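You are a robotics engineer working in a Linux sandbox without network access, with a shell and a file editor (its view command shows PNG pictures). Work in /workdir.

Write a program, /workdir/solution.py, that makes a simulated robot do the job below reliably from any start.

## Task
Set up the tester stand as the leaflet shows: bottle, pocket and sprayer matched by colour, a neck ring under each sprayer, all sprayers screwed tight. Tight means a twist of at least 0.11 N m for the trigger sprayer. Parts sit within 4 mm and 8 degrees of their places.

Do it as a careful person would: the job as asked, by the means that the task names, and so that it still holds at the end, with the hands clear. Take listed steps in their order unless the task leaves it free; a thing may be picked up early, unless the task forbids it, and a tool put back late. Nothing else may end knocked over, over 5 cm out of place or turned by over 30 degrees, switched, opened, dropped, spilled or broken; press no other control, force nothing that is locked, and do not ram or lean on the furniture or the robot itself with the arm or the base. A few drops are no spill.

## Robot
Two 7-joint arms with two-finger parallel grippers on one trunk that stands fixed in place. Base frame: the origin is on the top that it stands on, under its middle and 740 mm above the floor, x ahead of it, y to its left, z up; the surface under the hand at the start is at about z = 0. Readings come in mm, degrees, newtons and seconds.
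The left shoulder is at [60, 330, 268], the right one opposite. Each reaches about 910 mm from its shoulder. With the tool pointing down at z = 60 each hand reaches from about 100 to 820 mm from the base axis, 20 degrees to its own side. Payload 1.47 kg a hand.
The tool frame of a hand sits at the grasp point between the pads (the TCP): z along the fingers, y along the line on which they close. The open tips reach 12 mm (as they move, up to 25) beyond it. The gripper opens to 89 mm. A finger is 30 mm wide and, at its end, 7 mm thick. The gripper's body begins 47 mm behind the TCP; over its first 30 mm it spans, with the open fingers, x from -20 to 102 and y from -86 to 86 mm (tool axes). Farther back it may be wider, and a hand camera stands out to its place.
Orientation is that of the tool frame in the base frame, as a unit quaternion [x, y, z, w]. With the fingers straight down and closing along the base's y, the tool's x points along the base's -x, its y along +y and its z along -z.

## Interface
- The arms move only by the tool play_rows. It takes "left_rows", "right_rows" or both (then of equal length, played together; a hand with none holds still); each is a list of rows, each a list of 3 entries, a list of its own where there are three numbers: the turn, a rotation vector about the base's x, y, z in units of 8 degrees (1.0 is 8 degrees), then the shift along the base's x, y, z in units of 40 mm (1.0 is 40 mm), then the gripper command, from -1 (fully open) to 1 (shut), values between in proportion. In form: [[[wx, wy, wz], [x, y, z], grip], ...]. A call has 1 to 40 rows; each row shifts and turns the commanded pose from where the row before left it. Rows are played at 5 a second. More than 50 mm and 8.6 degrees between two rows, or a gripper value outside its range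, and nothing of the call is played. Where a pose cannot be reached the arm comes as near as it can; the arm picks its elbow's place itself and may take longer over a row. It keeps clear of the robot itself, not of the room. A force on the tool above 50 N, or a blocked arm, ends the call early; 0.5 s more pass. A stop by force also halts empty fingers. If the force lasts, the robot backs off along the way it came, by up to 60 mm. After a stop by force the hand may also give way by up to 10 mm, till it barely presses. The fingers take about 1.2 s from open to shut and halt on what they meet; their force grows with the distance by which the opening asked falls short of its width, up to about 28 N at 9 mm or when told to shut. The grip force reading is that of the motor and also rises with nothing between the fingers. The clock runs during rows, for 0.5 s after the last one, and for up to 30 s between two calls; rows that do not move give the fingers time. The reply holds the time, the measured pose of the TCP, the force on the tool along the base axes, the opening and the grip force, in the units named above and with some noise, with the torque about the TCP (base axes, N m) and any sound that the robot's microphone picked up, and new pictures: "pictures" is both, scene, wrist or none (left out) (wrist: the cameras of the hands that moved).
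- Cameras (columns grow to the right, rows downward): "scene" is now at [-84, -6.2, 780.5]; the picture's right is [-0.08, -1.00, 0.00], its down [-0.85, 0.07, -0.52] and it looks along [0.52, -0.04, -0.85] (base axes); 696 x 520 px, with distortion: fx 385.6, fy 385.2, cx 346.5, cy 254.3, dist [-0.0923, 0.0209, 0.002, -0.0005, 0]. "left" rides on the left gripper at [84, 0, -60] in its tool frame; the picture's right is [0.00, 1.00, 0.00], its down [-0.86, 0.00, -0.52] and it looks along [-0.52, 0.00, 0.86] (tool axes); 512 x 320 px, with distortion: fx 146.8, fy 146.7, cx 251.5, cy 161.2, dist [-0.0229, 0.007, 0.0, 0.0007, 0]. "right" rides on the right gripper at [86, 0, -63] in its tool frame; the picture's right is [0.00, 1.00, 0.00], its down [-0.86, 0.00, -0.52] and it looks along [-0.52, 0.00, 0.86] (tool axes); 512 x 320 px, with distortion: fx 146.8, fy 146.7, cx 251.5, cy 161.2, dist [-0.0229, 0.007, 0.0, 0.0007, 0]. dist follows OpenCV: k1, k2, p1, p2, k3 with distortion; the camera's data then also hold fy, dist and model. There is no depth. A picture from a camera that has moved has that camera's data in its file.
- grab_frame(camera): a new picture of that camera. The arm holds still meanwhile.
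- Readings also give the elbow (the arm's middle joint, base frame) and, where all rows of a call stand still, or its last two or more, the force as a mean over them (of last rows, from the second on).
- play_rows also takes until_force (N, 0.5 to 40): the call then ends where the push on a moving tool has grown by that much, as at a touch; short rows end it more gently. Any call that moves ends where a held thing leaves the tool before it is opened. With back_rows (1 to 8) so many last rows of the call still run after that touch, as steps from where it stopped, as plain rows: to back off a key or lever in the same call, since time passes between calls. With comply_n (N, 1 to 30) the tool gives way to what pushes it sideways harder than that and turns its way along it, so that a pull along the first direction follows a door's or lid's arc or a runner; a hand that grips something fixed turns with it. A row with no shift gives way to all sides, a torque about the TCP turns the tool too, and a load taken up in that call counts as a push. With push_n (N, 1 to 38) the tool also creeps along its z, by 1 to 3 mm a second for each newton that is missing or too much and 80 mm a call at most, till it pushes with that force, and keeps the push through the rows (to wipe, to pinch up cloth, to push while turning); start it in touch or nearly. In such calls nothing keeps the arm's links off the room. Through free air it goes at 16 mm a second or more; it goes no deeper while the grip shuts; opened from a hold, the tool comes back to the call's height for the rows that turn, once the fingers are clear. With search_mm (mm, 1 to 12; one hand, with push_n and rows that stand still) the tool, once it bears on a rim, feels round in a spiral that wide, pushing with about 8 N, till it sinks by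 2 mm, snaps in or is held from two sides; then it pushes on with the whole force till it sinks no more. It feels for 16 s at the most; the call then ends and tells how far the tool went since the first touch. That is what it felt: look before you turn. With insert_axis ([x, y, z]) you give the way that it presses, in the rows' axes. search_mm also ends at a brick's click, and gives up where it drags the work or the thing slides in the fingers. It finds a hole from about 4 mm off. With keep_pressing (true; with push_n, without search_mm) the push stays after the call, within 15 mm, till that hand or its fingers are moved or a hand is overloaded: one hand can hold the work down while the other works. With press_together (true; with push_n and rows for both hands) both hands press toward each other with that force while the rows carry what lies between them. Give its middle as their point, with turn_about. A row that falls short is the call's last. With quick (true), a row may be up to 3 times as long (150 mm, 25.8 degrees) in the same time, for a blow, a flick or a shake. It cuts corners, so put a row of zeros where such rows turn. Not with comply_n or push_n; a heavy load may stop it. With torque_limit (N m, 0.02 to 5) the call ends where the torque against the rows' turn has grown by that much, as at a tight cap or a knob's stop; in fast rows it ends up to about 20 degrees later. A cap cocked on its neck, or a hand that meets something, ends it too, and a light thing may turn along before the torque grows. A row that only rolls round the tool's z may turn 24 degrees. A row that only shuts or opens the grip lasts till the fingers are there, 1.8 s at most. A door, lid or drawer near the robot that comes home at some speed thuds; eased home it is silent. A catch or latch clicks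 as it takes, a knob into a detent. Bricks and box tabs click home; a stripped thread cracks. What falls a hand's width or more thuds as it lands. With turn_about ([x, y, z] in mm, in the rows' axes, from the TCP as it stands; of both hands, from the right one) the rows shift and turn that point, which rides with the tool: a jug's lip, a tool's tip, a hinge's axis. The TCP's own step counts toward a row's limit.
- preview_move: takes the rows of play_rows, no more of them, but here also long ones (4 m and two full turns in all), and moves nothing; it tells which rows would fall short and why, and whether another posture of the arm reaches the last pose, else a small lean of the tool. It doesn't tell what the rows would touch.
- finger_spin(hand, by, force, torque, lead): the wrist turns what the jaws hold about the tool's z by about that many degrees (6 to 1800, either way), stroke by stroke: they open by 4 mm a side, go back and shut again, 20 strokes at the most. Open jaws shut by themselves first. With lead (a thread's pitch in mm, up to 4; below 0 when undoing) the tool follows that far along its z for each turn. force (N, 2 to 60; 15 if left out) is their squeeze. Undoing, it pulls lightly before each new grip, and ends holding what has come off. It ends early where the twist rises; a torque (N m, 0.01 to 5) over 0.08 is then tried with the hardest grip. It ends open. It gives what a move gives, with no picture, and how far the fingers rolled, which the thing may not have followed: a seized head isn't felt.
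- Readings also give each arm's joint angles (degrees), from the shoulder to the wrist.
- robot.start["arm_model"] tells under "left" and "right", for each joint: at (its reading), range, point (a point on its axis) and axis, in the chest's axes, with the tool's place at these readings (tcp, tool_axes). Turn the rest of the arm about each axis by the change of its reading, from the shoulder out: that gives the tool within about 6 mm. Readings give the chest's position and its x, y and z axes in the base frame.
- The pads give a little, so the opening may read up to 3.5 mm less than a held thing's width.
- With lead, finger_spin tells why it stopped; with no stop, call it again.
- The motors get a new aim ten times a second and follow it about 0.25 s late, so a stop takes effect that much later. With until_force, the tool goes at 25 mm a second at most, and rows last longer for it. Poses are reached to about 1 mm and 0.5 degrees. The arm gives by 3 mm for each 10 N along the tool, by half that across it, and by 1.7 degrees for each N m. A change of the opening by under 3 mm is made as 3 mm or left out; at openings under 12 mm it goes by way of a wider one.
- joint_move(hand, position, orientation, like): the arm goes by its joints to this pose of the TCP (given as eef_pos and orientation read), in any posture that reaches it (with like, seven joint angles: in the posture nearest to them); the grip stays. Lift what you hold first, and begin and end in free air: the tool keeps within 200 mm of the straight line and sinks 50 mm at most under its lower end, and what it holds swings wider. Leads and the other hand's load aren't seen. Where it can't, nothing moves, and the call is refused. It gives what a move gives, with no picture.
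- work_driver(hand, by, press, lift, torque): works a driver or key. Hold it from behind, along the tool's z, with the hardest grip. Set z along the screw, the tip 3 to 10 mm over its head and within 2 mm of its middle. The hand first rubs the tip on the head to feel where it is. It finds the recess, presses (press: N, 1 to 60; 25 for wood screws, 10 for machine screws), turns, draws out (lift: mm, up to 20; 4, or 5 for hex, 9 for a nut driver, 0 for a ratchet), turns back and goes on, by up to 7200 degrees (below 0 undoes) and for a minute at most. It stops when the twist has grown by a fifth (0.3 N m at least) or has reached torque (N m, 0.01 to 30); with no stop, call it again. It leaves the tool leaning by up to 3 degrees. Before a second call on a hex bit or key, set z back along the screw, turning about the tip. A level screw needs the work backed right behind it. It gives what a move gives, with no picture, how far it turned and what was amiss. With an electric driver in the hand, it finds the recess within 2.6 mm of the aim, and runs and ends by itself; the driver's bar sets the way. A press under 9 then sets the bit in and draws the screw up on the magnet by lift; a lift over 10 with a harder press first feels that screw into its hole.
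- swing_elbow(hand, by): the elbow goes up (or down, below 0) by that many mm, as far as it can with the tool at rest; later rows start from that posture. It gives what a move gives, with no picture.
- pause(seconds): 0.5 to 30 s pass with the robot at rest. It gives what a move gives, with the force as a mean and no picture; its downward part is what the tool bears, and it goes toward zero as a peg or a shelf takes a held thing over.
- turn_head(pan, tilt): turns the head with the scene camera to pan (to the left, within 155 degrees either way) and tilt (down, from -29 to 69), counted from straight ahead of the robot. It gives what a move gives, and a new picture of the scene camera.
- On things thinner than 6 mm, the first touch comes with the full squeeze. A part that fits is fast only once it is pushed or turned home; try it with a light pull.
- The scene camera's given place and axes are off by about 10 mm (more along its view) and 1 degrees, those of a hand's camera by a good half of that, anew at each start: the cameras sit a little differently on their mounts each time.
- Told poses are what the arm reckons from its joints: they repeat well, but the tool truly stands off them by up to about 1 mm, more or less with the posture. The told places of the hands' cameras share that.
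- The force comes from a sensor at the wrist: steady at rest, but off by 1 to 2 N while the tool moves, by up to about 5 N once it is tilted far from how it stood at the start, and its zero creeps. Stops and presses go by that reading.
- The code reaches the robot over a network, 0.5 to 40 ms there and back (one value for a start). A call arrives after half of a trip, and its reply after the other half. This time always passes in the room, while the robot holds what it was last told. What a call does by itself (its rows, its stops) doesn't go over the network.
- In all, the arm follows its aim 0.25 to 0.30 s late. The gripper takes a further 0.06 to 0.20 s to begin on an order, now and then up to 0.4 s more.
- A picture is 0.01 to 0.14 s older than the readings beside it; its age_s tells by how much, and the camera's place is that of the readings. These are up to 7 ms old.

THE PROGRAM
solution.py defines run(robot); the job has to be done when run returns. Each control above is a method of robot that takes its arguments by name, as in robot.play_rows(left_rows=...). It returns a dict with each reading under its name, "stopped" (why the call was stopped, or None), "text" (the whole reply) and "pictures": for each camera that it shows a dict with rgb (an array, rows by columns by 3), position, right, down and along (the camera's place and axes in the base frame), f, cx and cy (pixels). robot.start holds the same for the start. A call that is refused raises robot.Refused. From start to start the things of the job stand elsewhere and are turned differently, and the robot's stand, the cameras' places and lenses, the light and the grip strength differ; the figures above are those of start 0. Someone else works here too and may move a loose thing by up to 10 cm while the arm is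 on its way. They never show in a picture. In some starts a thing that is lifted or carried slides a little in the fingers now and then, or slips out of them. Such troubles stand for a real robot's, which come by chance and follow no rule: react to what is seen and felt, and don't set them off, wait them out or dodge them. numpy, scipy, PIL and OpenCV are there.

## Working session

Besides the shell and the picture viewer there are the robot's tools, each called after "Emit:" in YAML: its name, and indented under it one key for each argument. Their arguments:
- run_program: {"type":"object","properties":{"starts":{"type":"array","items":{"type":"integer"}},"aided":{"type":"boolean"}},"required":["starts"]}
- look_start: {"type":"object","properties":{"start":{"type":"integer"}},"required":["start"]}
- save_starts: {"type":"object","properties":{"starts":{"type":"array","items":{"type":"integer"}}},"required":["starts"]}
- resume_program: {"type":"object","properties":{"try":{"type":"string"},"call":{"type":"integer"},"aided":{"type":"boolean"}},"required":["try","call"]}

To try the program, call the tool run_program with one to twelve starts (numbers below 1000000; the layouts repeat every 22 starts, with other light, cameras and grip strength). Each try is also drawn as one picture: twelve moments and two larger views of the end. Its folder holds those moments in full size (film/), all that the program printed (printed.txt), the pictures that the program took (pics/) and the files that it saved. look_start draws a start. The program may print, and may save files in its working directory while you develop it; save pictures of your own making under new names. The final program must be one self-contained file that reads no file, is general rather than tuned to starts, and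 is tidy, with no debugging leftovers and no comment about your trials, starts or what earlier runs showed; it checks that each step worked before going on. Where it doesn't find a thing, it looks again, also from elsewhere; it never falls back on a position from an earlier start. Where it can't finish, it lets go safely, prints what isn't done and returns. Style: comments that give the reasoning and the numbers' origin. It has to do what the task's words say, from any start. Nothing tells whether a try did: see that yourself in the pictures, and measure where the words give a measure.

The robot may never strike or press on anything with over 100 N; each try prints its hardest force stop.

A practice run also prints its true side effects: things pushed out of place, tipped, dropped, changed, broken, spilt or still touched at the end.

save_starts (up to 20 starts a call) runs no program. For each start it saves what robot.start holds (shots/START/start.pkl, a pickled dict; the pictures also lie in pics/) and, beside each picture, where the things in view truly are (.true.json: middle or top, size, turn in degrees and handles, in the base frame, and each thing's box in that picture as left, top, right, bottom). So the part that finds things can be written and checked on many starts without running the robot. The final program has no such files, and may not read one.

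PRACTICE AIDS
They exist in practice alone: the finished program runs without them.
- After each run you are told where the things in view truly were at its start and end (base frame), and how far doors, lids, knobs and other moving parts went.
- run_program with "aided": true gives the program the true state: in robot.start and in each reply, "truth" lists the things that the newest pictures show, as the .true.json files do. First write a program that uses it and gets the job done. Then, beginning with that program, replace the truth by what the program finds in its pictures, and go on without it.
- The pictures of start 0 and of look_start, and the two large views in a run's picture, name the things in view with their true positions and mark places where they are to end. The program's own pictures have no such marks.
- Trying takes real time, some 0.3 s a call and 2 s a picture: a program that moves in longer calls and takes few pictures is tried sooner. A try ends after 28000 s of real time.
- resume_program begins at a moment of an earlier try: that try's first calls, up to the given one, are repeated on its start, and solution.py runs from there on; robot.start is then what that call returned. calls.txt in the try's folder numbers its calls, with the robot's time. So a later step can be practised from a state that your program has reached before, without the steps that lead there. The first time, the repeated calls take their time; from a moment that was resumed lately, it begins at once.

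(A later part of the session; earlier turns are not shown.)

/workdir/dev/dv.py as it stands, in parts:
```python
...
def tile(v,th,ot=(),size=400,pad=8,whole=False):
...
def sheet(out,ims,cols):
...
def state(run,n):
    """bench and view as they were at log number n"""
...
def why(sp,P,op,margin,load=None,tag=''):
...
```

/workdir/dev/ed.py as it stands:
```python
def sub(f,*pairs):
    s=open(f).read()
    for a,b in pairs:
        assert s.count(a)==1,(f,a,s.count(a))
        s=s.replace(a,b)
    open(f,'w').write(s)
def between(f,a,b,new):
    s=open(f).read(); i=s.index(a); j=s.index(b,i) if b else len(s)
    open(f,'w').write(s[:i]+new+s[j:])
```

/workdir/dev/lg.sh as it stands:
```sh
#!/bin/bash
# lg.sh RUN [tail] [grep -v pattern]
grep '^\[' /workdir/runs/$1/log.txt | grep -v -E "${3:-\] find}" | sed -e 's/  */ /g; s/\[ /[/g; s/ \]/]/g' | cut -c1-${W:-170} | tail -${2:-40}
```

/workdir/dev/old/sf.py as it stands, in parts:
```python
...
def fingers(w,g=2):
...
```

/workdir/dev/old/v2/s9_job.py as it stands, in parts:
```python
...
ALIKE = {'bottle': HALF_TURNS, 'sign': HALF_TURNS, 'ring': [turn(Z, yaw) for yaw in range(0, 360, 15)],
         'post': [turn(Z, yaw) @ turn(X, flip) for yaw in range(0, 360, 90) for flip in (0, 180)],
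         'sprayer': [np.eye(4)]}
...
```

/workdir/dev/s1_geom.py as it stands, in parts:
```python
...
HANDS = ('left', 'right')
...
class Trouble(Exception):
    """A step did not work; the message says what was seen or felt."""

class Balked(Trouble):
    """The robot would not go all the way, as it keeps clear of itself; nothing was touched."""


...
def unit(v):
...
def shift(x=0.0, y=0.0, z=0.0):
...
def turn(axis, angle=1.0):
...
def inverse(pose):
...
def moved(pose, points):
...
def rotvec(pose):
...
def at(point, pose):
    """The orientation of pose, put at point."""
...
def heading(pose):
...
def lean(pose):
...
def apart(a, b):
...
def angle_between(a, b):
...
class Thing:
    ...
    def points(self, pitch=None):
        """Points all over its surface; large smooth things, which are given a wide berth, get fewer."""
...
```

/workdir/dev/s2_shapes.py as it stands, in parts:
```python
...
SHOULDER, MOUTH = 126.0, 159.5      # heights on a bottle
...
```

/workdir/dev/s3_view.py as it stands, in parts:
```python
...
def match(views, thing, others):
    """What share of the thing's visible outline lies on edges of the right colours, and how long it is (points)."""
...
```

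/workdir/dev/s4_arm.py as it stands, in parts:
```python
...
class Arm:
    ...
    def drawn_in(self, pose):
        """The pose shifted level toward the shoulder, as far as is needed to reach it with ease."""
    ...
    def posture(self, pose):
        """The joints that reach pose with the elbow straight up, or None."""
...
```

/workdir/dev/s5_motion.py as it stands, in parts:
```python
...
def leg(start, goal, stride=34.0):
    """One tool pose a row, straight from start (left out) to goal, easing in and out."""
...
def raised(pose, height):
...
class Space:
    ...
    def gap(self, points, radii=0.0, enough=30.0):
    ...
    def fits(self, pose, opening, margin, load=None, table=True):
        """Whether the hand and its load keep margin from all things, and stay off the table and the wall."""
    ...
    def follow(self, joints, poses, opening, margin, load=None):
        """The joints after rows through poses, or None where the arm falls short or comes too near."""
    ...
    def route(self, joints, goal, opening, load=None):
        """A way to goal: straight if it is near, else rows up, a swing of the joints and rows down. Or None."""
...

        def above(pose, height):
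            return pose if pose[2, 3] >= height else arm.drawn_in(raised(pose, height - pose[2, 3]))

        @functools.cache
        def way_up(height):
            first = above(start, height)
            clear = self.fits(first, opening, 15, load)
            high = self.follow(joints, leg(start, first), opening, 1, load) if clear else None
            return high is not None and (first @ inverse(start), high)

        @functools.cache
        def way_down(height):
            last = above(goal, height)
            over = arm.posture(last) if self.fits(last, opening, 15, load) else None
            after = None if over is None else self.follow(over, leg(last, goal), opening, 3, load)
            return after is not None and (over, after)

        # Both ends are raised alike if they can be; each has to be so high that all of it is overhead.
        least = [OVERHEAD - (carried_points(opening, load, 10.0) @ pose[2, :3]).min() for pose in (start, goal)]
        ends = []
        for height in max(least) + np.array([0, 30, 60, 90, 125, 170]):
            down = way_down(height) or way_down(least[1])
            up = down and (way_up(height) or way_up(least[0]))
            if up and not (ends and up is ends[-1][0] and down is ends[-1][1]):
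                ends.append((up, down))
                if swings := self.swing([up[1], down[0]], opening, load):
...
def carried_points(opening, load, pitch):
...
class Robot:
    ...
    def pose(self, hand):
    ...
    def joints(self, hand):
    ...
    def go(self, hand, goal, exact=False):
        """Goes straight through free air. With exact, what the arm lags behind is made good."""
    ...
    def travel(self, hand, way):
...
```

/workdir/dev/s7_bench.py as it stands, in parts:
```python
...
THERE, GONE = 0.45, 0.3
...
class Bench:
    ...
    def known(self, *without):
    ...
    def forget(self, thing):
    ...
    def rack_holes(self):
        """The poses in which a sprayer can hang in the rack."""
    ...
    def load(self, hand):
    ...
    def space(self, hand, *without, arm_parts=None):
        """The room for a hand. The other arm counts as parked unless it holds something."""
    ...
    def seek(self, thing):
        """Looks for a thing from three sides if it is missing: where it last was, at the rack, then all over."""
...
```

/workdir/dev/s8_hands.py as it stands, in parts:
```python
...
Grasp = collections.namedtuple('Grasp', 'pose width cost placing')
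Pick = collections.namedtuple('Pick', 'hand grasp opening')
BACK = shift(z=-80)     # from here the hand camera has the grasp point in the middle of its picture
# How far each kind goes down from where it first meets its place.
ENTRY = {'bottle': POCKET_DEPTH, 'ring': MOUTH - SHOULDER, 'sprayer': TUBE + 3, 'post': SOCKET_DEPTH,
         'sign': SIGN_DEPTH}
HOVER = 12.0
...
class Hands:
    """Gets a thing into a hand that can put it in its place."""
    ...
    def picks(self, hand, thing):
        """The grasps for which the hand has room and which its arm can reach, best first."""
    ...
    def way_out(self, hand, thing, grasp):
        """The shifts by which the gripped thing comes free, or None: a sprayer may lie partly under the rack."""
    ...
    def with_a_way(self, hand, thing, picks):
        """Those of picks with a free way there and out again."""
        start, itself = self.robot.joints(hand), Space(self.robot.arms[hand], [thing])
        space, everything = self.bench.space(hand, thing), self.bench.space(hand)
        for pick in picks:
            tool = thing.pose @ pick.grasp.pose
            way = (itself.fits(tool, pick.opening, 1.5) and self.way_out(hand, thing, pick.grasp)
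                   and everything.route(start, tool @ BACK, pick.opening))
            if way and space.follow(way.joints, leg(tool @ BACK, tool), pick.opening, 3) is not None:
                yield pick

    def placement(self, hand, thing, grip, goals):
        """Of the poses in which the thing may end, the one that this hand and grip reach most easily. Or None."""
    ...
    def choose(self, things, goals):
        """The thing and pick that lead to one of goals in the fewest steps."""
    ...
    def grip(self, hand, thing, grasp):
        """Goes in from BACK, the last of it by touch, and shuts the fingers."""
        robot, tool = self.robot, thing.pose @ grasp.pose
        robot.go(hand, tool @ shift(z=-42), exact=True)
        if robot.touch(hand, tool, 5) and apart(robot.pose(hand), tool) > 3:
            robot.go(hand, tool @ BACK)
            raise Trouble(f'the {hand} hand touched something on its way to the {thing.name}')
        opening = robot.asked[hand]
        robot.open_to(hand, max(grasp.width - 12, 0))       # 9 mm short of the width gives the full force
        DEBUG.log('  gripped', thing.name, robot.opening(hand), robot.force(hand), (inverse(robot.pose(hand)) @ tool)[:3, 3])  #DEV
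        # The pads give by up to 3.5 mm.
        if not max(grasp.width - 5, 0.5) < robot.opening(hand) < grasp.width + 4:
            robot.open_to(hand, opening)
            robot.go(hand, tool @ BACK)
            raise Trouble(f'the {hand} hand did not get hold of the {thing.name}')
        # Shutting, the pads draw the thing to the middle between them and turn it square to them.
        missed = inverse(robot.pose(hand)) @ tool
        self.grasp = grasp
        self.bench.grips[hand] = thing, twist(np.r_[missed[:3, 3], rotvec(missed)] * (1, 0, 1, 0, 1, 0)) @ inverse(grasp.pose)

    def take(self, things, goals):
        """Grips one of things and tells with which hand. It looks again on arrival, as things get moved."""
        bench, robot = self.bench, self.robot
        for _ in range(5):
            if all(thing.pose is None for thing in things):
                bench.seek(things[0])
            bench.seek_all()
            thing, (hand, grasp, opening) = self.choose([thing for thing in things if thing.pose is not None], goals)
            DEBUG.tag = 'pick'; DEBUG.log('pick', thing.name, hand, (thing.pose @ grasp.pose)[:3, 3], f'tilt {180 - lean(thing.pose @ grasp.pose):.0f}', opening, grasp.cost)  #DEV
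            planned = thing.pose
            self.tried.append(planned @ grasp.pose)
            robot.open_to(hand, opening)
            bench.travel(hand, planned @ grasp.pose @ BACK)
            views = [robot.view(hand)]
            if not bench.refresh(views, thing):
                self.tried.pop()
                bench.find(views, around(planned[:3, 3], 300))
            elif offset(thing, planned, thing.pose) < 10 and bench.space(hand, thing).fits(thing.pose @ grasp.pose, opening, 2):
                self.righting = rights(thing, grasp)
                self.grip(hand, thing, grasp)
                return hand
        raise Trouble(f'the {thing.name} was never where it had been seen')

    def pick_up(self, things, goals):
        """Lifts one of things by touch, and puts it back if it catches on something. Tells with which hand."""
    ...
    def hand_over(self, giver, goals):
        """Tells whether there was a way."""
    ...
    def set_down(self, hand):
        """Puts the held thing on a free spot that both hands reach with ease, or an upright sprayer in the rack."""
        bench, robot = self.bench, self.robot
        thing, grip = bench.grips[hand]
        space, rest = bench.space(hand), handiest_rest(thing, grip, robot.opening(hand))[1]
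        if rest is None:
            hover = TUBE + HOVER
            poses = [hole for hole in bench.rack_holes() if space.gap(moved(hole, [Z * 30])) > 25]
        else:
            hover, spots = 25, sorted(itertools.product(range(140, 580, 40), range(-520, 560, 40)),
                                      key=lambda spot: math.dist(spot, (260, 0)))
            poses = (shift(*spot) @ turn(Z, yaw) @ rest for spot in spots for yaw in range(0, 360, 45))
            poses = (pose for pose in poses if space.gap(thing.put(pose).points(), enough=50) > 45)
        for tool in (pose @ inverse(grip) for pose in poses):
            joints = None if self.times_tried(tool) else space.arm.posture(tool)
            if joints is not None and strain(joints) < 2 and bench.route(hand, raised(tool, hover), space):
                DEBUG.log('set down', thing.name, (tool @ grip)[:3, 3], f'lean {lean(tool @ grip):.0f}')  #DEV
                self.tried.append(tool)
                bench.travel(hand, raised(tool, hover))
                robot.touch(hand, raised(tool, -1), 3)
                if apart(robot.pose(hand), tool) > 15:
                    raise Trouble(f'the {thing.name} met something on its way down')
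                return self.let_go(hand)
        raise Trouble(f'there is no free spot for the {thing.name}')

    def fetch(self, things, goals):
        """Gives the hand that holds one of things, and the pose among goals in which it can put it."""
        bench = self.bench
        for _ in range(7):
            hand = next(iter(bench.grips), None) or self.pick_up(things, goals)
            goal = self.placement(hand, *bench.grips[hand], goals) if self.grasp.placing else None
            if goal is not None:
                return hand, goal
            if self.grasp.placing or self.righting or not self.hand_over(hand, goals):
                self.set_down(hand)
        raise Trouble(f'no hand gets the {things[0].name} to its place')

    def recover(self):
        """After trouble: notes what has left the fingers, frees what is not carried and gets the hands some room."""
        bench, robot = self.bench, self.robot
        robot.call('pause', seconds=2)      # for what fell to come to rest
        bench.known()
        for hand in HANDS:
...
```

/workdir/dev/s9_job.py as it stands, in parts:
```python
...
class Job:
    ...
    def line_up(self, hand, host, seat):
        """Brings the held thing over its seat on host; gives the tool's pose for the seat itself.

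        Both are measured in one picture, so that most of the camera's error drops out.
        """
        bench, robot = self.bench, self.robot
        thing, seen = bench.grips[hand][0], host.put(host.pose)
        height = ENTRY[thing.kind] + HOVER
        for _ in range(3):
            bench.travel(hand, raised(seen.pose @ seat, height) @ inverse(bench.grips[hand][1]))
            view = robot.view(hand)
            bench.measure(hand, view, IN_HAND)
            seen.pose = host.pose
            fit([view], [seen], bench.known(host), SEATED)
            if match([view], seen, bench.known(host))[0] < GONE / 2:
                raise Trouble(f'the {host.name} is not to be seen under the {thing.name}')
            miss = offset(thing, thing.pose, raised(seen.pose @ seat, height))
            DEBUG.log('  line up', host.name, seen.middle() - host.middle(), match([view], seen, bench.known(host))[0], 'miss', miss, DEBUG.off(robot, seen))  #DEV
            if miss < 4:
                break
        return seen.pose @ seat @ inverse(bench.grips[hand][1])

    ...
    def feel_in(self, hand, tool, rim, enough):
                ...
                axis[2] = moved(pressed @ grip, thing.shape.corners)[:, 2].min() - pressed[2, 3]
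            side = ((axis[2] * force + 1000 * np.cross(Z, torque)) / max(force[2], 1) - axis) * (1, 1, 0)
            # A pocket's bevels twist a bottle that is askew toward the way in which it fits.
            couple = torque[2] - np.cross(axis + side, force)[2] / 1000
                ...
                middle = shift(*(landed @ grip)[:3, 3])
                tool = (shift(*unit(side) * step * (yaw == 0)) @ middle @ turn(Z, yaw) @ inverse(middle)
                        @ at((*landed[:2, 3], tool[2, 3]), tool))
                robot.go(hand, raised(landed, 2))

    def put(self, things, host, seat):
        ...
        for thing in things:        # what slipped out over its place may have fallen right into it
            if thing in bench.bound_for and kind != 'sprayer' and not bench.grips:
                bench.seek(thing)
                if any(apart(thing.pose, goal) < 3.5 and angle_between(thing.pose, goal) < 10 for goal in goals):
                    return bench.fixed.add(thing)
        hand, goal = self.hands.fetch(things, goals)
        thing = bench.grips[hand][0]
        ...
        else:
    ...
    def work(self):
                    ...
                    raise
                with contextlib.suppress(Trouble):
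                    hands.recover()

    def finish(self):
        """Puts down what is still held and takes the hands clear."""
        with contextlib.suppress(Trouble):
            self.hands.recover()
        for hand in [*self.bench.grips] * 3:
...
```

```bash
cd /workdir/dev; W=210 ./lg.sh 024_start7 400 | awk '/\[4[4-7] /||/\[5[34] /' | grep -v stroke | head -50; grep -h -A1 ' pressed ' ../runs/024_start{0,10,3}/log.txt | sed -e 's/  */ /g; s/\[ /[/g' | cut -c1-150 | grep -v '^--' | head -30
```

```text
[44 848s] held red sprayer [-0.1 -0.07 -0.11] [0.02 -0.48 -0.01] 0.72 1 off [-1.1 0.4 -0.7] off [-1.4 0.5 -0.5]
[44 849s] line up red bottle [0.59 0.15 -0.] 0.67 miss 1.75 off [-0. 0.7 -0.3]
[44 856s] lowered [0. 0.6 -4.4] [0.4 -0.2 -0.3]
[44 864s] lowered [0.2 0.9 5.2] [0.3 -0.4 0.]
[44 870s] pressed [0.5 1.6 4.9] [-0.6 -1. 7.9] [-0.01 0.14 0.01] side [-13.7 4.8 0.] -0.00 0
[44 881s] lowered [0. 0.5 5.] [0.2 0.2 0.3]
[45 884s] caught? [0.58 0.1]
[45 887s] lowered [0.3 0.7 -0.1] [0.1 -0.5 0.4]
[45 893s] pressed [0.7 2. 5.] [-1.2 -1.7 8.9] [-0.16 0.14 0.01] side [-9.2 -8.2 0.] 0.01 0
[45 902s] lowered [0.3 1. 4.9] [0.4 -0.2 0.4]
[46 905s] caught? [0.57 0.09]
[46 907s] lowered [0.3 -0.2 0.] [0.3 -0.2 0.6]
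[46 914s] pressed [1. 1.2 4.7] [-1.1 -1.9 9.1] [-0.13 0.15 0.02] side [-9.8 -2.8 0.] 0.00 0
[46 925s] lowered [-0. 0.4 5.] [0.4 -0.1 0.4]
[47 928s] caught? [0.55 0.09]
[47 931s] lowered [0.3 0.5 -0.1] [0. -0.6 0.6]
[47 937s] pressed [1.3 1.9 4.8] [-1.1 -1.8 8.8] [-0.15 0.16 0.01] side [-12.7 -6. 0.] -0.00 0
[47 948s] lowered [0.4 0.2 5.1] [0.4 -0.3 0.3]
[53 1032s] held red sprayer [-0.4 -0.01 -0.21] [0.01 -0.33 0.01] 0.74 1 off [-0.8 0.5 -0.4] off [-1.3 0.6 -0.1]
[53 1032s] line up red bottle [0.27 0.97 0.] 0.67 miss 1.31 off [-0.3 0.6 -0.3]
[53 1039s] lowered [0.2 0.3 -3.8] [0.3 -0.1 -0.2]
[53 1047s] lowered [-0.2 0.5 5.1] [0.4 -0.1 0.6]
[53 1053s] pressed [0.4 0.6 4.9] [-1.4 -0.7 8.6] [-0.08 0.15 -0.] side [-8.6 -5.8 0.] -0.00 0
[53 1063s] lowered [0.5 0.4 4.9] [0.3 -0.1 0.8]
[54 1066s] caught? [0.55 0.08]
[54 1069s] lowered [0.3 0.1 0.1] [0.2 -0.1 1.]
[54 1080s] pressed [1.5 1.1 4.9] [-1.6 -2.3 9.3] [-0.2 0.12 0.01] side [-3.9 -8.1 0.] 0.02 0
[54 1092s] lowered [-0.07 -0.5 0.13] [0. -0.5 0.7]
[54 1098s] engaged [342.2 9.1 163.5] -4.46 -0.03
[54 1203s] tighten 1049.90 0.01 25.64
[54 1205s] tighten 1057.02 0.03 18.52
[54 1207s] tighten 1063.84 0.08 11.70
[54 1208s] tighten 1066.49 0.11 9.05
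[54 1210s] tighten 1068.67 0.11 6.87
[54 1217s] tighten 1071.42 0.12 4.12
[54 1223s] tighten 1073.60 0.14 1.94
[54 1230s] tighten 1076.01 0.16 -0.47
[48 1029s] pressed [0.4 -1.2 6.2] [-0.2 1. 6.9] [0.08 0.03 -0. ] side [-3. 4.1 0. ] -0.00 0
[48 1040s] lowered [0.6 -0. 6.3] [-0.1 0.4 1.1]
[49 1053s] pressed [2.1 -0.6 5.7] [-0.2 1.2 6.7] [0.05 -0.08 0.03] side [12.3 -1.5 0. ] 0.01 0
[49 1063s] lowered [-0.39 0.02 1.27] [0.2 -0.1 1. ]
[41 594s] pressed [0.8 1.5 5.8] [-0.9 -1.2 10.2] [-0.16 0.05 -0.01] side [0.5 -9.7 0. ] -0.00 0
[41 603s] lowered [-0.3 0.5 5.7] [-0.2 0. 0.6]
[42 616s] pressed [1. 1.7 5.5] [-0.4 -1.3 8.9] [-0.1 -0.13 0.01] side [16.5 -3.6 0. ] 0.03 0
[42 626s] lowered [0.02 1.11 1.15] [-0.2 -0.3 0.6]
[49 1056s] pressed [0.5 0.8 5.4] [-0.7 -0.8 7.7] [-0.11 0.11 0.01] side [-10.5 -8.5 0. ] 0.00 0
[49 1068s] lowered [0.08 0.43 0.8 ] [-0.3 -0.4 0.4]
[52 1271s] pressed [0.4 -0.28 0.33] [0.2 0.08 2.84] [-0.03 0.05 -0. ] side [-21.5 -10.2 0. ] -0.00 0
[52 1283s] lowered [0.8 0.03 0.13] [-0.1 0.2 0.6]
[17 285s] pressed [0.9 -0.7 29.3] [1.2 0.1 5.6] [0.09 0.04 -0.01] side [-37.3 12.1 0. ] 0.01 0
[17 298s] lowered [-0.7 -0.1 28.5] [0. -0.8 0.2]
[17 304s] pressed [-0.4 -0.4 28.3] [-0.5 0. 5.7] [0.01 0.18 -0.1 ] side [-14.3 -0.6 0. ] -0.10 -2.50
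[17 317s] lowered [0.1 -0.2 25. ] [0.1 -0.1 -1.8]
[17 323s] pressed [0.4 -0.2 23.5] [-0.06 0.04 2.46] [0.01 -0.01 -0.15] side [8.7 2. 0. ] -0.15 -2.50
[17 336s] lowered [0.42 -0.18 0.47] [-0.2 -0.1 0.7]
[23 427s] pressed [0.2 -0.2 28.6] [-0.8 0.7 3. ] [0.02 0.14 -0.07] side [-1.5 -28.4 0. ] -0.04 0
[23 436s] lowered [0.1 0.4 28.6] [0.5 -0.5 0.1]
[23 442s] pressed [0.2 0.3 28.7] [0.5 0.7 5.6] [0.12 -0.06 -0.11] side [-1.4 3.1 0. ] -0.11 -2.50
[23 453s] lowered [-0.7 -0.5 27. ] [0.1 -0.8 -1.9]
[23 457s] pressed [-0.6 -0.2 24.1] [-0.04 -0.98 1.02] [-0.08 0.06 -0.08] side [-51.7 65.9 0. ] -0.14 -2.50
[23 464s] lowered [0.5 -0.6 26.8] [-0.2 -0.4 -1. ]
[23 469s] pressed [0.6 -0.7 24.9] [-0.32 -0.01 1.58] [-0. -0.04 -0.1 ] side [55.5 -0. 0. ] -0.10 -2.50
[23 478s] lowered [-0.36 -0.28 0.38] [-0.4 -0.5 0.7]
[26 517s] pressed [0. -0.7 24.9] [-0.08 0.34 -0.14] [-0.05 -0.01 -0.01] side [25.2 -103.3 0. ] -0.01 0
[26 528s] lowered [-0.18 -0.08 0.79] [-0.3 -0.1 0.4]
```

```bash
cd /workdir/dev; export OMP_NUM_THREADS=1; python - <<'E'
from dv import *
ims=[]
for n in (75,77):
    r,b,v=state('024_start7',n)
    print(r.pose(v.cam)[:3,3],rotvec(r.pose(v.cam)), match([v],b.post,b.known(b.post)))
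    ims.append(tile(v,[b.post,b.sign],b.known(b.post,b.sign),size=600,whole=True))
sheet('/tmp/a.png',ims,2)
E
```

```text
[401.4 -49.1 352. ] [ 127.  -127.2   -0.2] (0.0, 20)
[399.9 -49.9 351.6] [ 127.  -127.2   -0.2] (0.61753092452584, 39)
```

View /tmp/a.png

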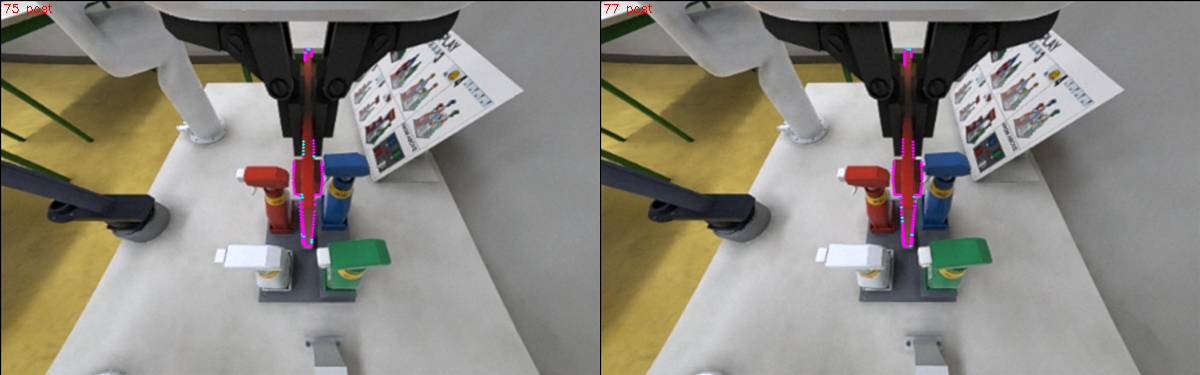

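```bash
cd /workdir/dev; grep -n -A22 '^def match' s3_view.py
```

```text
223:def match(views, thing, others):
224-    """What share of the thing's visible outline lies on edges of the right colours, and how long it is (points)."""
225-    good = [[]]
226-    for view in views:
227-        _, pixels, normal, expected = view.outline(thing, others)
228-        if len(pixels):
229-            offset, worth = view.find_edges(pixels, normal, expected, 2)
230-            good.append(worth * np.exp(-(offset / 1.2) ** 2))
231-    good, hue = np.concatenate(good), np.concatenate([[True], *(view.colours_agree(thing, others) for view in views)])
232-    return float(good.sum() / (len(good) + 10) * ramp(hue.mean(), 0.2, 0.7)), len(good)
```

```bash
cd /workdir/dev; export OMP_NUM_THREADS=1; mkdir -p old/v4; cp s?_*.py old/v4; python - <<'E'
from ed import *
between('s5_motion.py',"        def above(pose, height):","        # Both ends are raised alike",'''        def above(pose, height):
            """Poses at that height: straight over pose, back along the fingers, and aslant to four sides."""
            lift, along = height - pose[2, 3], pose[:3, 2] * (1, 1, 0) / min(pose[2, 2], -0.7)
            slants = (0 * X, along, 0.4 * X, -0.4 * X, 0.4 * Y, -0.4 * Y)
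            return [arm.drawn_in(shift(*lift * (Z + slant)) @ pose) for slant in slants] if lift > 0 else [pose]

        @functools.cache
        def way_up(height):
            for first in above(start, height):
                if self.fits(first, opening, 15, load):
                    high = self.follow(joints, leg(start, first), opening, 1, load)
                    if high is not None:
                        return first @ inverse(start), high
            return None

        @functools.cache
        def way_down(height):
            for last in above(goal, height):
                over = arm.posture(last) if self.fits(last, opening, 15, load) else None
                after = None if over is None else self.follow(over, leg(last, goal), opening, 3, load)
                if after is not None:
                    return over, after
            return None

''')
sub('s8_hands.py',
("Pick = collections.namedtuple('Pick', 'hand grasp opening')\nBACK = shift(z=-80)     # from here the hand camera has the grasp point in the middle of its picture\n",
"""BACK = shift(z=-80)     # from here the hand camera has the grasp point in the middle of its picture
NEAR = shift(z=-42)     # here the fingertips are just clear of the thing, whatever the grasp
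Pick = collections.namedtuple('Pick', 'hand grasp opening back', defaults=[BACK])
"""),
("""            way = (itself.fits(tool, pick.opening, 1.5) and self.way_out(hand, thing, pick.grasp)
                   and everything.route(start, tool @ BACK, pick.opening))
            if way and space.follow(way.joints, leg(tool @ BACK, tool), pick.opening, 3) is not None:
                yield pick
""","""            if not (itself.fits(tool, pick.opening, 1.5) and self.way_out(hand, thing, pick.grasp)):
                continue
            for ready in (tool @ BACK, raised(tool @ NEAR, 40)):        # the elbow may not fold enough for the first
                way, poses = everything.route(start, ready, pick.opening), leg(ready, tool @ NEAR) + leg(tool @ NEAR, tool)
                if way and space.follow(way.joints, poses, pick.opening, 3) is not None:
                    yield pick._replace(back=inverse(tool) @ ready)
                    break
"""),
('"""Goes in from BACK, the last of it by touch, and shuts the fingers."""','"""Goes in, the last of it by touch, and shuts the fingers."""'),
("robot.go(hand, tool @ shift(z=-42), exact=True)","robot.go(hand, tool @ NEAR, exact=True)"),
("""            robot.go(hand, tool @ BACK)
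            raise Trouble(f'the {hand} hand touched""","""            robot.go(hand, tool @ NEAR)
            raise Trouble(f'the {hand} hand touched"""),
("""            robot.go(hand, tool @ BACK)
            raise Trouble(f'the {hand} hand did not""","""            robot.go(hand, tool @ NEAR)
            raise Trouble(f'the {hand} hand did not"""),
("thing, (hand, grasp, opening) = self.choose(","thing, (hand, grasp, opening, back) = self.choose("),
("bench.travel(hand, planned @ grasp.pose @ BACK)","bench.travel(hand, planned @ grasp.pose @ back)"))
sub('s9_job.py',
("""            if match([view], seen, bench.known(host))[0] < GONE / 2:
""","""            quality, length = match([view], seen, bench.known(host))
            if quality < GONE / 2 and length > 50:      # the sign hides most of the post
"""),
("""                tool = (shift(*unit(side) * step * (yaw == 0)) @ middle @ turn(Z, yaw) @ inverse(middle)
                        @ at((*landed[:2, 3], tool[2, 3]), tool))
""","""                tool = shift(*unit(side) * step * (yaw == 0)) @ middle @ turn(Z, yaw) @ inverse(middle) @ tool
"""))
E
python - <<'E'
from dv import *
r,b,v=state('024_start3',36); H=Hands(b)
x=min(b.rings,key=lambda t:t.pose[2,3]); h='right'
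t=time.time()
for p in H.with_a_way(h,x,H.picks(h,x)):
    tool=x.pose@p.grasp.pose; print('  ',p.grasp.pose[:3,3],'tilt %.0f'%(180-lean(tool)),p.opening,p.back[:3,3],p.grasp.placing,time.time()-t)
goals=[b.bottles['white'].pose@shift(z=SHOULDER)@a for a in ALIKE['ring']]
_,p=H.choose([x],goals); print(p.grasp.placing,H.placement(h,x,inverse(p.grasp.pose),goals))
E
```

```text
Traceback (most recent call last):
  File "<stdin>", line 8, in <module>
  File "/workdir/dev/s8_hands.py", line 227, in choose
    raise Trouble(f'no hand can get at the {things[0].name}')
s1_geom.Trouble: no hand can get at the ring
```

```bash
cd /workdir/dev; export OMP_NUM_THREADS=1; python - <<'E'
from dv import *
r,b,v=state('024_start3',36); H=Hands(b)
x=min(b.rings,key=lambda t:t.pose[2,3]); h='right'; arm=r.arms[h]; ev=b.space(h); sp=b.space(h,x)
print([(t.name,t.pose[:3,3]) for t in b.sprayers.values()], arm.limits)
for p in H.picks(h,x):
    tool=x.pose@p.grasp.pose; o=[]
    for ready in (tool,tool@NEAR,tool@BACK,raised(tool@NEAR,40)):
        j=arm.posture(ready); pts=moved(ready,carried_points(p.opening,None,4.)); d,i=sp.tree.query(pts)
        o+=['|',None if j is None else round(j[3]),'%.1f'%d.min()]
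    print('tilt %.0f hd %.0f'%(180-lean(tool),heading(tool)),p.opening,*o,sp.tree.data[i[d.argmin()]],moved(inverse(ready),pts[d.argmin()]))
E
```

```text
[('white sprayer', array([ 430.9, -321.1,  122.5])), ('red sprayer', array([ 383.7, -492.8,   17. ])), ('green sprayer', array([ 429.6, -261.2,  122.5])), ('blue sprayer', array([ 430.8, -381.7,  122.5]))] [[-175.  175.]
 [-116.  118.]
 [-175.  175.]
 [  -3.  181.]
 [-175.  175.]
 [ -95.  178.]
 [-175.  175.]]
tilt 28 hd -115 61.5 | 165 8.1 | 173 0.6 | None 6.2 | 175 1.2 [ 383.2 -260.   171.7] [-14.9 -69.1 -63.6]
tilt 28 hd -100 51.5 | 164 5.5 | 168 0.7 | 169 0.5 | 168 0.3 [ 398.6 -265.7  138.7] [ 17.  -71.1 -43.4]
tilt 28 hd -115 51.5 | 165 8.3 | 173 1.4 | None 5.9 | 175 1.2 [ 386.5 -252.4  160.7] [-17.  -67.4 -50.7]
tilt 15 hd -100 51.5 | 165 5.4 | 167 2.4 | 166 0.8 | 166 1.9 [ 396.4 -247.7  159.1] [ 17.  -67.4 -54.4]
tilt 28 hd -130 61.5 | 164 5.0 | 175 12.1 | None 24.5 | None 8.0 [ 383.  -267.8  160.7] [-17.  -75.2 -49. ]
tilt 45 hd 65 61.5 | 168 10.7 | 174 17.1 | None 24.0 | None 18.1 [ 398.  -265.6  135. ] [ 17.   70.  -35.9]
tilt 28 hd -130 51.5 | 164 5.2 | 175 15.4 | None 25.9 | None 11.0 [ 383.1 -263.9  160.7] [-17.  -71.1 -47.1]
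tilt 15 hd -115 61.5 | 167 4.0 | 171 0.7 | 170 1.4 | 169 0.7 [ 383.1 -263.9  168. ] [ 14.9 -69.1 -63.6]
tilt 45 hd 65 51.5 | 168 10.4 | 174 17.8 | None 27.7 | None 18.5 [ 383.  -267.8  160.7] [ 17.   71.1 -50.7]
tilt 28 hd 50 61.5 | 164 5.0 | 175 12.1 | None 24.5 | None 8.0 [ 383.  -267.8  160.7] [ 17.   75.2 -49. ]
tilt 45 hd 80 51.5 | 163 6.0 | 166 4.5 | 167 1.3 | 167 1.1 [ 398.  -265.6  135. ] [  9.4  71.1 -39.7]
tilt 58 hd 80 51.5 | 160 7.8 | 162 21.0 | 161 1.9 | 164 3.5 [ 389.4 -265.4  113.9] [  9.4  60.2 -28.3]
tilt 15 hd -115 51.5 | 167 4.2 | 171 1.5 | 170 0.9 | 169 0.2 [ 387.4 -257.6  160.7] [  9.4 -71.1 -54.4]
tilt 58 hd 80 61.5 | 160 5.1 | 162 19.1 | 161 1.1 | 164 1.9 [ 391.  -265.5  117.4] [ 13.2  62.2 -27.3]
tilt 28 hd 50 51.5 | 164 5.2 | 175 15.4 | None 25.9 | None 11.0 [ 383.1 -263.9  160.7] [ 17.   71.1 -47.1]
tilt 45 hd 50 61.5 | 171 4.6 | None 34.9 | None 47.8 | None 33.7 [ 383.  -267.8  160.7] [ 17.   75.2 -41.6]
tilt 45 hd 50 51.5 | 171 5.7 | None 37.1 | None 47.9 | None 34.5 [ 383.  -267.8  160.7] [ 17.   71.1 -39.7]
```

```bash
cd /workdir/runs; for d in 01[4-9]* 02*; do echo "== $d: $(awk '/ stand \[/{f=1} f && / find /' $d/log.txt | wc -l) finds, $(grep -c dropped $d/log.txt) drops"; grep ' see ' $d/log.txt | sed -e 's/  */ /g; s/\[ /[/g; s/ \]/]/g' | awk '{for(i=1;i<=NF;i++) if($i=="off"){q=$(i-1)}; if(q<0.45) print}' | cut -c1-120 | head -3; done 2>/dev/null | paste -sd' ' | sed 's/== /\n/g' | cut -c1-330
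```

```text
014_start0: 0 finds, 0 drops 
014_start4: 0 finds, 0 drops 
014_start6: 0 finds, 0 drops 
014_start9: 0 finds, 0 drops [25 333s] see post [0.8 1.53 0.] 0.37 off [2. 2. -0.] 
015_start0: 0 finds, 0 drops 
016_start0: 0 finds, 0 drops 
017_start1: 2 finds, 0 drops [31 384s] see green sprayer [0.14 0.3 0.04] 0.34 off [-1. -0.1 0.5] [34 422s] see blue sprayer [0.21 -0.55 0.07] 0.26 off [-1. 7.6 -0.1] 
017_start2: 0 finds, 0 drops [44 715s] see green sprayer [-0.13 0.76 0.07] 0.38 off [-0.7 -0.4 0.6] 
017_start4: 0 finds, 0 drops 
017_start6: 2 finds, 1 drops 
018_start10: 0 finds, 0 drops 
018_start3: 13 finds, 1 drops [31 423s] see green sprayer [-0.59 -1.37 0.] 0.14 off [-1.3 -2.9 -0.5] [37 473s] see ring [-0.25 0.31 0.] 0.00 off [91.2 29.8 0.] [38 476s] see green sprayer [-0.55 -0.07 -0.] 0.13 off [24.9 -26.9 -0.5] 
018_start6: 0 finds, 0 drops 
018_start7: 0 finds, 0 drops 
019_start7: 0 finds, 0 drops 
020_start7: 0 finds, 0 drops 
021_start3: 2 finds, 1 drops [20 267s] see sign [1.58 -1.23 0.] 0.01 off [28.3 7.9 -1.5] 
021_start4: 0 finds, 0 drops 
021_start5: 4 finds, 3 drops 
021_start8: 0 finds, 0 drops 
022_start3: 0 finds,  drops 
023_start3: 0 finds,  drops 
024_start0: 0 finds, 0 drops 
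024_start10: 0 finds, 0 drops 
024_start3: 0 finds, 0 drops 
024_start7: 2 finds, 1 drops
```

```bash
cd /workdir/dev; export OMP_NUM_THREADS=1; python - <<'E'
import glob,pickle,re,numpy as np
for d in sorted(glob.glob('../runs/01[2-9]*')+glob.glob('../runs/02*')):
    F=sorted(glob.glob(d+'/snap*'))
    if not F or 'snap000' not in F[0]: continue
    st=int(d.split('start')[1]); S=pickle.load(open(f'../shots/{st%22}/start.pkl','rb'))
    import json
    T=[t for f in glob.glob(f'../shots/{st%22}/pics/*.true.json') for t in json.load(open(f))['things']]
    seen=set(); out=[]
    for f in F:
        D=pickle.load(open(f,'rb'))
        for t in D.get('truth') or D['last'].get('truth',[]):
            c=np.array(t['centre'])
            if 'leaf' in t['name']: continue
            table={'spray bottle':80,'neck ring':9,'square post':8,'tester sign':45,'trigger sprayer':18}.get(t['name'],-99)
            if abs(c[2]-table)<3 and min([np.linalg.norm(c-u['centre']) for u in T if u['name']==t['name']]+[999])>6:
                k=(t['name'],tuple(np.round(c/15)))
                if k not in seen: seen.add(k); out.append((f.split('/')[-1][4:-4],t['name'].split()[1],c[:2].astype(int).tolist()))
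    if out: print(d[8:],out[:5])
E
```

```text
012_start12 [('001_left_survey', 'bottle', [192, 359])]
012_start6 [('002_left_survey', 'bottle', [265, 560])]
014_start6 [('001_left_', 'bottle', [265, 560])]
017_start1 [('031_right_place', 'sprayer', [354, -378]), ('049_right_pick', 'sprayer', [141, 0])]
017_start6 [('001_left_', 'bottle', [265, 560]), ('047_scene_trouble', 'sprayer', [282, -344])]
018_start3 [('035_scene_trouble', 'ring', [78, -447])]
018_start6 [('001_left_', 'bottle', [265, 560]), ('044_right_pick', 'sprayer', [502, -79])]
021_start3 [('016_scene_trouble', 'sign', [170, 281]), ('021_right_over', 'sign', [110, 267])]
021_start5 [('023_left_seek', 'bottle', [467, 394]), ('062_scene_trouble', 'sprayer', [404, -298])]
```

```bash
cd /workdir/dev; export OMP_NUM_THREADS=1; python - <<'E'
from dv import *
r,b,v=state('024_start3',36); H=Hands(b)
x=min(b.rings,key=lambda t:t.pose[2,3]); h='left'; arm=r.arms[h]; ev=b.space(h); sp=b.space(h,x)
for p in H.picks(h,x):
    tool=x.pose@p.grasp.pose; o=[]
    for ready in (tool,tool@NEAR,tool@BACK):
        j=arm.posture(ready); pts=moved(ready,carried_points(p.opening,None,4.)); d,i=sp.tree.query(pts)
        o+=['|',None if j is None else round(j[3]),'%.1f'%d.min()]
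    print('tilt %.0f hd %.0f'%(180-lean(tool),heading(tool)),p.opening,*o, bool(H.way_out(h,x,p.grasp)), bool(ev.route(r.joints(h),tool@BACK,p.opening)))
    if round(heading(tool)) in (-130,50) and p.opening<60: why(sp,[arm.posture(tool)],p.opening,3); why(ev,[arm.posture(tool@BACK)],p.opening,3) if arm.posture(tool@BACK) is not None else 0
E
```

```text
tilt 28 hd -115 61.5 | 66 8.1 | 58 0.6 | 47 6.2 True False
tilt 28 hd -115 51.5 | 66 8.3 | 58 1.4 | 47 5.9 True False
tilt 15 hd -100 51.5 | 79 5.4 | 74 2.4 | 69 0.8 True False
tilt 15 hd -115 61.5 | 83 4.0 | 80 0.7 | 75 1.4 True False
tilt 28 hd -130 61.5 | 77 5.0 | 73 12.1 | 67 24.5 True False
tilt 28 hd -100 51.5 | 55 5.5 | 40 0.7 | None 0.5 True False
tilt 15 hd -115 51.5 | 83 4.2 | 80 1.5 | 75 0.9 True False
tilt 28 hd -130 51.5 | 77 5.2 | 73 15.4 | 67 25.9 True False
    0/1 [ 71.   49.6   0.   77.4 -25.3  70.2 -46.6] column 254 arm 10 (ball 24) hand 5.1 at [ 315.  -165.3    8. ] zmin 5 xmax 387
    0/1 [ 74.3  48.7   0.   67.  -23.   81.7 -48.7] column 262 arm -24 (ball 24) hand 25.9 at [ 383.  -267.8  160.7] zmin 76 xmax 363
tilt 28 hd 50 61.5 | 77 5.0 | 73 12.1 | 67 24.5 True False
tilt 28 hd 50 51.5 | 77 5.2 | 73 15.4 | 67 25.9 True False
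    0/1 [ 71.   49.6   0.   77.4 -25.3  70.2 133.4] column 254 arm 10 (ball 24) hand 5.1 at [ 315.  -165.3    8. ] zmin 5 xmax 393
    0/1 [ 74.3  48.7   0.   67.  -23.   81.7 131.3] column 262 arm -24 (ball 24) hand 25.9 at [ 383.  -267.8  160.7] zmin 76 xmax 368
tilt 45 hd 50 61.5 | 58 4.6 | 47 34.9 | None 26.4 True False
tilt 45 hd 50 51.5 | 58 5.7 | 47 37.1 | None 26.4 True False
    0/1 [ 76.3  62.9   0.   58.2 -34.7  89.6 136.5] column 266 arm -43 (ball 24) hand 5.7 at [ 315.  -165.3    8. ] zmin 5 xmax 378
```

```bash
cd /workdir/dev; export OMP_NUM_THREADS=1; grep -n -B1 -A4 '^class Trouble\|^class Balked' s1_geom.py; python - <<'E'
from ed import *
sub('s1_geom.py',("class Balked(Trouble):",'''class HemmedIn(Trouble):
    """No hand can get at a thing."""


class Balked(Trouble):'''))
sub('s8_hands.py',
("""        raise Trouble(f'no hand can get at the {things[0].name}')
""","""        raise HemmedIn(f'no hand can get at the {things[0].name}')

    def in_the_way(self, thing):
        \"\"\"The loose neighbours without any one of which a hand could get at the thing.\"\"\"
        found = []
        for neighbour in self.bench.known(thing, *self.bench.fixed):
            if cdist(neighbour.points(), thing.points()).min() < 150:
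                pose, neighbour.pose = neighbour.pose, None
                if any(any(self.with_a_way(hand, thing, self.picks(hand, thing))) for hand in HANDS):
                    found.append(neighbour)
                neighbour.pose = pose
        return found
"""),
("""            poses = [hole for hole in bench.rack_holes() if space.gap(moved(hole, [Z * 30])) > 25]
""","""            poses = sorted((hole for hole in bench.rack_holes() if space.gap(moved(hole, [Z * 30])) > 25),
                           key=lambda hole: -apart(hole, thing.pose))
"""),
("""            hand = next(iter(bench.grips), None) or self.pick_up(things, goals)
            goal = self.placement(hand, *bench.grips[hand], goals) if self.grasp.placing else None
            if goal is not None:
                return hand, goal
            if self.grasp.placing or self.righting or not self.hand_over(hand, goals):
""","""            try:
                hand = next(iter(bench.grips), None) or self.pick_up(things, goals)
            except HemmedIn:
                neighbours = [each for thing in things if thing.pose is not None for each in self.in_the_way(thing)]
                if not neighbours:
                    raise
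                hand = self.pick_up(neighbours, [])
            wanted = bench.grips[hand][0] in things
            goal = self.placement(hand, *bench.grips[hand], goals) if wanted and self.grasp.placing else None
            if goal is not None:
                return hand, goal
            if not wanted or self.grasp.placing or self.righting or not self.hand_over(hand, goals):
"""))
E
python - <<'E'
from dv import *
r,b,v=state('024_start3',36); H=Hands(b)
x=min(b.rings,key=lambda t:t.pose[2,3]); t=time.time()
N=H.in_the_way(x); print([n.name for n in N],time.time()-t)
th,p=H.choose(N,[]); print(p.hand,p.grasp.pose[:3,3],p.opening,time.time()-t)
E
python build.py resume 024_start3 36
```

```text
18-
19:class Trouble(Exception):
20-    """A step did not work; the message says what was seen or felt."""
21-
22-
23:class Balked(Trouble):
24-    """The robot would not go all the way, as it keeps clear of itself; nothing was touched."""
25-
26-
27-# ---------------------------------------------------------------- geometry (mm, degrees)
['green sprayer', 'white sprayer'] 9.125983476638794
right [ 0.   0.  53.8] 48 23.060882568359375
resume at call ['330']
2100 lines
```

Emit:
resume_program:
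  try: "024_start3"
  call: 330
  aided: true

```text
start 3: the program ran to its end; ended at 770 s after 190 calls; force stops 0; side effects: none; picture: runs/025_start3/film.png
truly, at the start (base frame, mm): spray bottle middle [302.0, 161.0, 80.0], turned 113.0 degrees; neck ring middle [338.0, -193.0, 9.0], turned -120.0 degrees; spray bottle middle [415.0, 324.0, 80.0], turned 88.0 degrees; neck ring middle [247.0, -269.0, 9.0], turned 94.0 degrees; spray bottle middle [443.0, 159.0, 80.0], turned 76.0 degrees; neck ring middle [170.0, -417.0, 9.0], turned -95.0 degrees; spray bottle middle [286.0, 277.0, 80.0], turned -68.0 degrees; neck ring middle [268.0, -458.0, 9.0], turned -64.0 degrees; square post middle [229.0, -108.0, 8.0], turned -81.0 degrees; tester sign middle [196.0, 289.0, 45.0], turned 66.0 degrees; trigger sprayer middle [422.0, -380.0, 96.0], turned -90.0 degrees; trigger sprayer middle [422.0, -260.0, 96.0], turned -90.0 degrees; trigger sprayer middle [405.0, -477.0, 18.0], turned -130.0 degrees; trigger sprayer middle [422.0, -320.0, 96.0], turned -90.0 degrees; leaflet middle [677.0, 302.0, 133.0], turned -90.0 degrees
truly, at the end (base frame, mm): spray bottle middle [457.0, 9.0, 118.0], turned 91.0 degrees; neck ring middle [338.0, -193.0, 9.0], turned -120.0 degrees; spray bottle middle [458.0, -108.0, 118.0], turned 92.0 degrees; neck ring middle [456.0, 9.0, 173.0], turned 98.0 degrees; spray bottle middle [267.0, -114.0, 22.0], turned 2.0 degrees; neck ring middle [140.0, -85.0, 9.0], turned 98.0 degrees; spray bottle middle [342.0, -108.0, 88.0], turned -91.0 degrees; neck ring middle [458.0, -107.0, 173.0], turned 28.0 degrees; square post middle [218.0, -108.0, 8.0], turned -146.0 degrees; tester sign middle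 [196.0, 289.0, 45.0], turned 66.0 degrees; trigger sprayer middle [422.0, -380.0, 96.0], turned -90.0 degrees; trigger sprayer middle [422.0, -260.0, 96.0], turned -90.0 degrees; trigger sprayer middle [405.0, -477.0, 18.0], turned -130.0 degrees; trigger sprayer middle [422.0, -320.0, 96.0], turned -90.0 degrees
Stopped: the ring is not to be seen in the left hand. Not done: a ring on the red bottle; a ring on the white bottle; the white sprayer tight on its bottle; the red sprayer tight on its bottle; the green sprayer tight on its bottle; the blue sprayer tight on its bottle; the post in its socket; the sign on the post.
```

```bash
cd /workdir/dev; W=200 ./lg.sh 025_start3 400 | head -50
```

```text
[36 417s] pick ring left [342.6 8.5 159.2] tilt 0 61.50 0.00
[37 427s] see ring [0.29 1.18 -0.] 0.57 off [-0. 0.8 -1.7]
[37 433s] gripped ring 38.90 [-0.1 -0.8 -0.2] [0.17 -0.52 -0.]
[38 444s] held ring [0.64 -0.02 0.33] [-0.02 -0.06 0.] 0.43 17 off [-0.6 0.1 -0.7] off [-0.2 -0.4 -1.1]
[38 444s] line up red bottle [-0.19 -0.69 -0.01] 0.21 miss 1.11 off [1.2 6. -44.3]
[38 455s] lowered [0.7 -0.7 34.3] [-0.1 -1.1 0.5]
[38 462s] pressed [1.1 -0.7 32.1] [0.1 -1. 5.6] [-0.08 0.05 0.02] side [-10.7 -8.7 0.] 0.01 0
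[38 477s] lowered [0.7 -1.1 31.1] [-0.1 -0.8 -0.1]
[38 486s] pressed [1.2 -1. 29.7] [1.1 0.4 7.8] [-0.01 -0.02 0.01] side [-1.65 -1.61 0.] 0.01 0
[38 501s] lowered [0.2 -0.9 29.1] [0. -0.6 0.5]
[38 510s] pressed [1.8 -1.3 29.] [0.8 0.8 8.] [0.03 0.01 0.] side [-5.2 1.3 0.] 0.00 0
[38 524s] lowered [0.9 0. 28.7] [0.2 -0.7 0.9]
[38 532s] pressed [2.2 -0.8 28.6] [1. 0.5 8.3] [-0.04 0.07 0.] side [-13.1 -6.2 0.] 0.00 0
[38 546s] lowered [0.2 -0.3 28.8] [0.1 -1.1 0.7]
[38 553s] pressed [1.4 -1.3 28.8] [0.8 0.4 8.3] [-0.03 0.1 0.] side [-15.1 -3.8 0.] 0.01 0
[38 567s] lowered [0.5 -0.1 29.1] [-0.1 -0.7 0.7]
[38 574s] pressed [2. -1.1 29.2] [0.8 1.3 10.] [-0.02 0.08 -0.01] side [-10.8 -4.6 0.] -0.00 0
[38 588s] lowered [0.8 -0.7 28.8] [-0.1 -0.8 0.7]
[38 596s] pressed [1.5 -0.6 28.9] [1.1 1.4 8.2] [0.04 0.02 0.01] side [-7.3 0.5 0.] 0.02 0
[38 610s] lowered [0.8 -0.3 29.1] [-0.2 -0.7 0.7]
[38 612s] TROUBLE a ring on the red bottle - the ring does not go in t 667.20
[40 620s] held ring [-0.32 -0.08 -0.12] [0.01 0.08 -0.] 0.27 17 off [-0.8 -0.4 -6.] off [-0.9 -0.1 -5.8]
[40 620s] TROUBLE a ring on the red bottle - the ring is not to be seen in the left hand t 672.60
[42 629s] held ring [-0.65 -0.01 -0.38] [-0.01 -0.03 0.] 0.25 17 off [-0.9 -0.5 -6.2] off [-1.4 -0.1 -5.8]
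[42 629s] TROUBLE a ring on the red bottle - the ring is not to be seen in the left hand t 678.50
[44 641s] held ring [-4.2 -0.1 -0.5] [0. -9.1 0.] 0.26 17 off [-2.6 2.4 -4.8] off [-4. 4.9 -4.5]
[44 641s] TROUBLE a ring on the white bottle - the ring is not to be seen in the left hand t 684.90
[46 648s] held ring [-6.4 -0.1 -0.2] [0. -14.8 0.] 0.27 17 off [-2.1 2.2 -4.7] off [-4.2 5.8 -4.8]
[46 648s] TROUBLE a ring on the white bottle - the ring is not to be seen in the left hand t 690.90
[48 656s] held ring [-6.6 -0. -0.3] [0. -14.9 0.] 0.25 17 off [-2.2 2.2 -4.7] off [-4.3 5.9 -4.8]
[48 656s] TROUBLE a ring on the white bottle - the ring is not to be seen in the left hand t 696.70
[50 664s] held ring [-6.4 -0.1 -0.1] [0. -14.8 0.] 0.19 17 off [-2.2 1.1 -4.5] off [-5.1 4.1 -4.7]
[50 664s] TROUBLE a ring on the red bottle - the ring is not to be seen in the left hand t 703.20
[52 671s] held ring [-6.1 -0. -0.1] [0. -14.8 -0.] 0.20 17 off [-2.5 1.4 -4.5] off [-5.1 4.1 -4.6]
[52 671s] TROUBLE a ring on the red bottle - the ring is not to be seen in the left hand t 709.00
[54 678s] held ring [-6.2 -0. -0.1] [0. -14.8 0.] 0.19 17 off [-2.5 1.6 -4.6] off [-5.3 4.4 -4.8]
[54 678s] TROUBLE a ring on the red bottle - the ring is not to be seen in the left hand t 714.80
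[56 686s] held ring [-6.6 -0.1 -0.3] [0. -14.9 0.] 0.25 17 off [-2.4 2.2 -5.4] off [-4.4 5.9 -5.5]
[56 686s] TROUBLE a ring on the white bottle - the ring is not to be seen in the left hand t 721.30
[58 694s] held ring [-6.6 -0. -0.3] [-0. -15. 0.] 0.24 17 off [-2.6 1.7 -4.5] off [-4.7 5.5 -4.5]
[58 694s] TROUBLE a ring on the white bottle - the ring is not to be seen in the left hand t 727.30
[60 701s] held ring [-6.7 -0. -0.3] [0. -15. 0.] 0.24 17 off [-2.8 1.5 -4.6] off [-4.9 5.3 -4.7]
[60 701s] TROUBLE a ring on the white bottle - the ring is not to be seen in the left hand t 733.30
[62 709s] held ring [-6.2 -0. -0.2] [0. -14.8 0.] 0.22 17 off [-2.5 1.1 -4.8] off [-5.2 3.9 -4.9]
[62 709s] TROUBLE a ring on the red bottle - the ring is not to be seen in the left hand t 739.90
[64 716s] held ring [-6.9 -0. -0.4] [0. -15. 0.] 0.15 17 off [-2.7 1.4 -4.7] off [-5.9 4.7 -4.6]
[64 716s] TROUBLE a ring on the red bottle - the ring is not to be seen in the left hand t 745.80
[65 721s] set down ring [140. -80. 0.] lean 0
```

```bash
cd /workdir/dev; export OMP_NUM_THREADS=1; python - <<'E'
from ed import *
sub('s9_job.py',
("""            if thing in bench.bound_for and kind != 'sprayer' and not bench.grips:
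                bench.seek(thing)
                if any(apart(thing.pose, goal) < 3.5 and angle_between(thing.pose, goal) < 10 for goal in goals):
                    return bench.fixed.add(thing)
""","""            if kind != 'sprayer' and not bench.grips and thing not in bench.given_up:
                bench.seek(thing)
                if any(apart(thing.pose, goal) < 3.5 and angle_between(thing.pose, goal) < 10 for goal in goals):
                    return bench.fixed.add(thing)
"""),
("""                raise Trouble(f'the {host.name} is not to be seen under""","""                if host is not bench.stand:
                    bench.forget(host)
                raise Trouble(f'the {host.name} is not to be seen under"""),
("""                with contextlib.suppress(Trouble):
                    hands.recover()

""","""                with contextlib.suppress(Trouble):
                    hands.recover()
                    # What keeps failing in this grip is put down, to be looked at and gripped anew.
                    if bench.grips and self.failures[step.words] % 2 == 0:
                        hands.set_down(next(iter(bench.grips)))

"""))
E
python build.py resume 024_start3 37
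```

```text
resume at call ['330']
2105 lines
```

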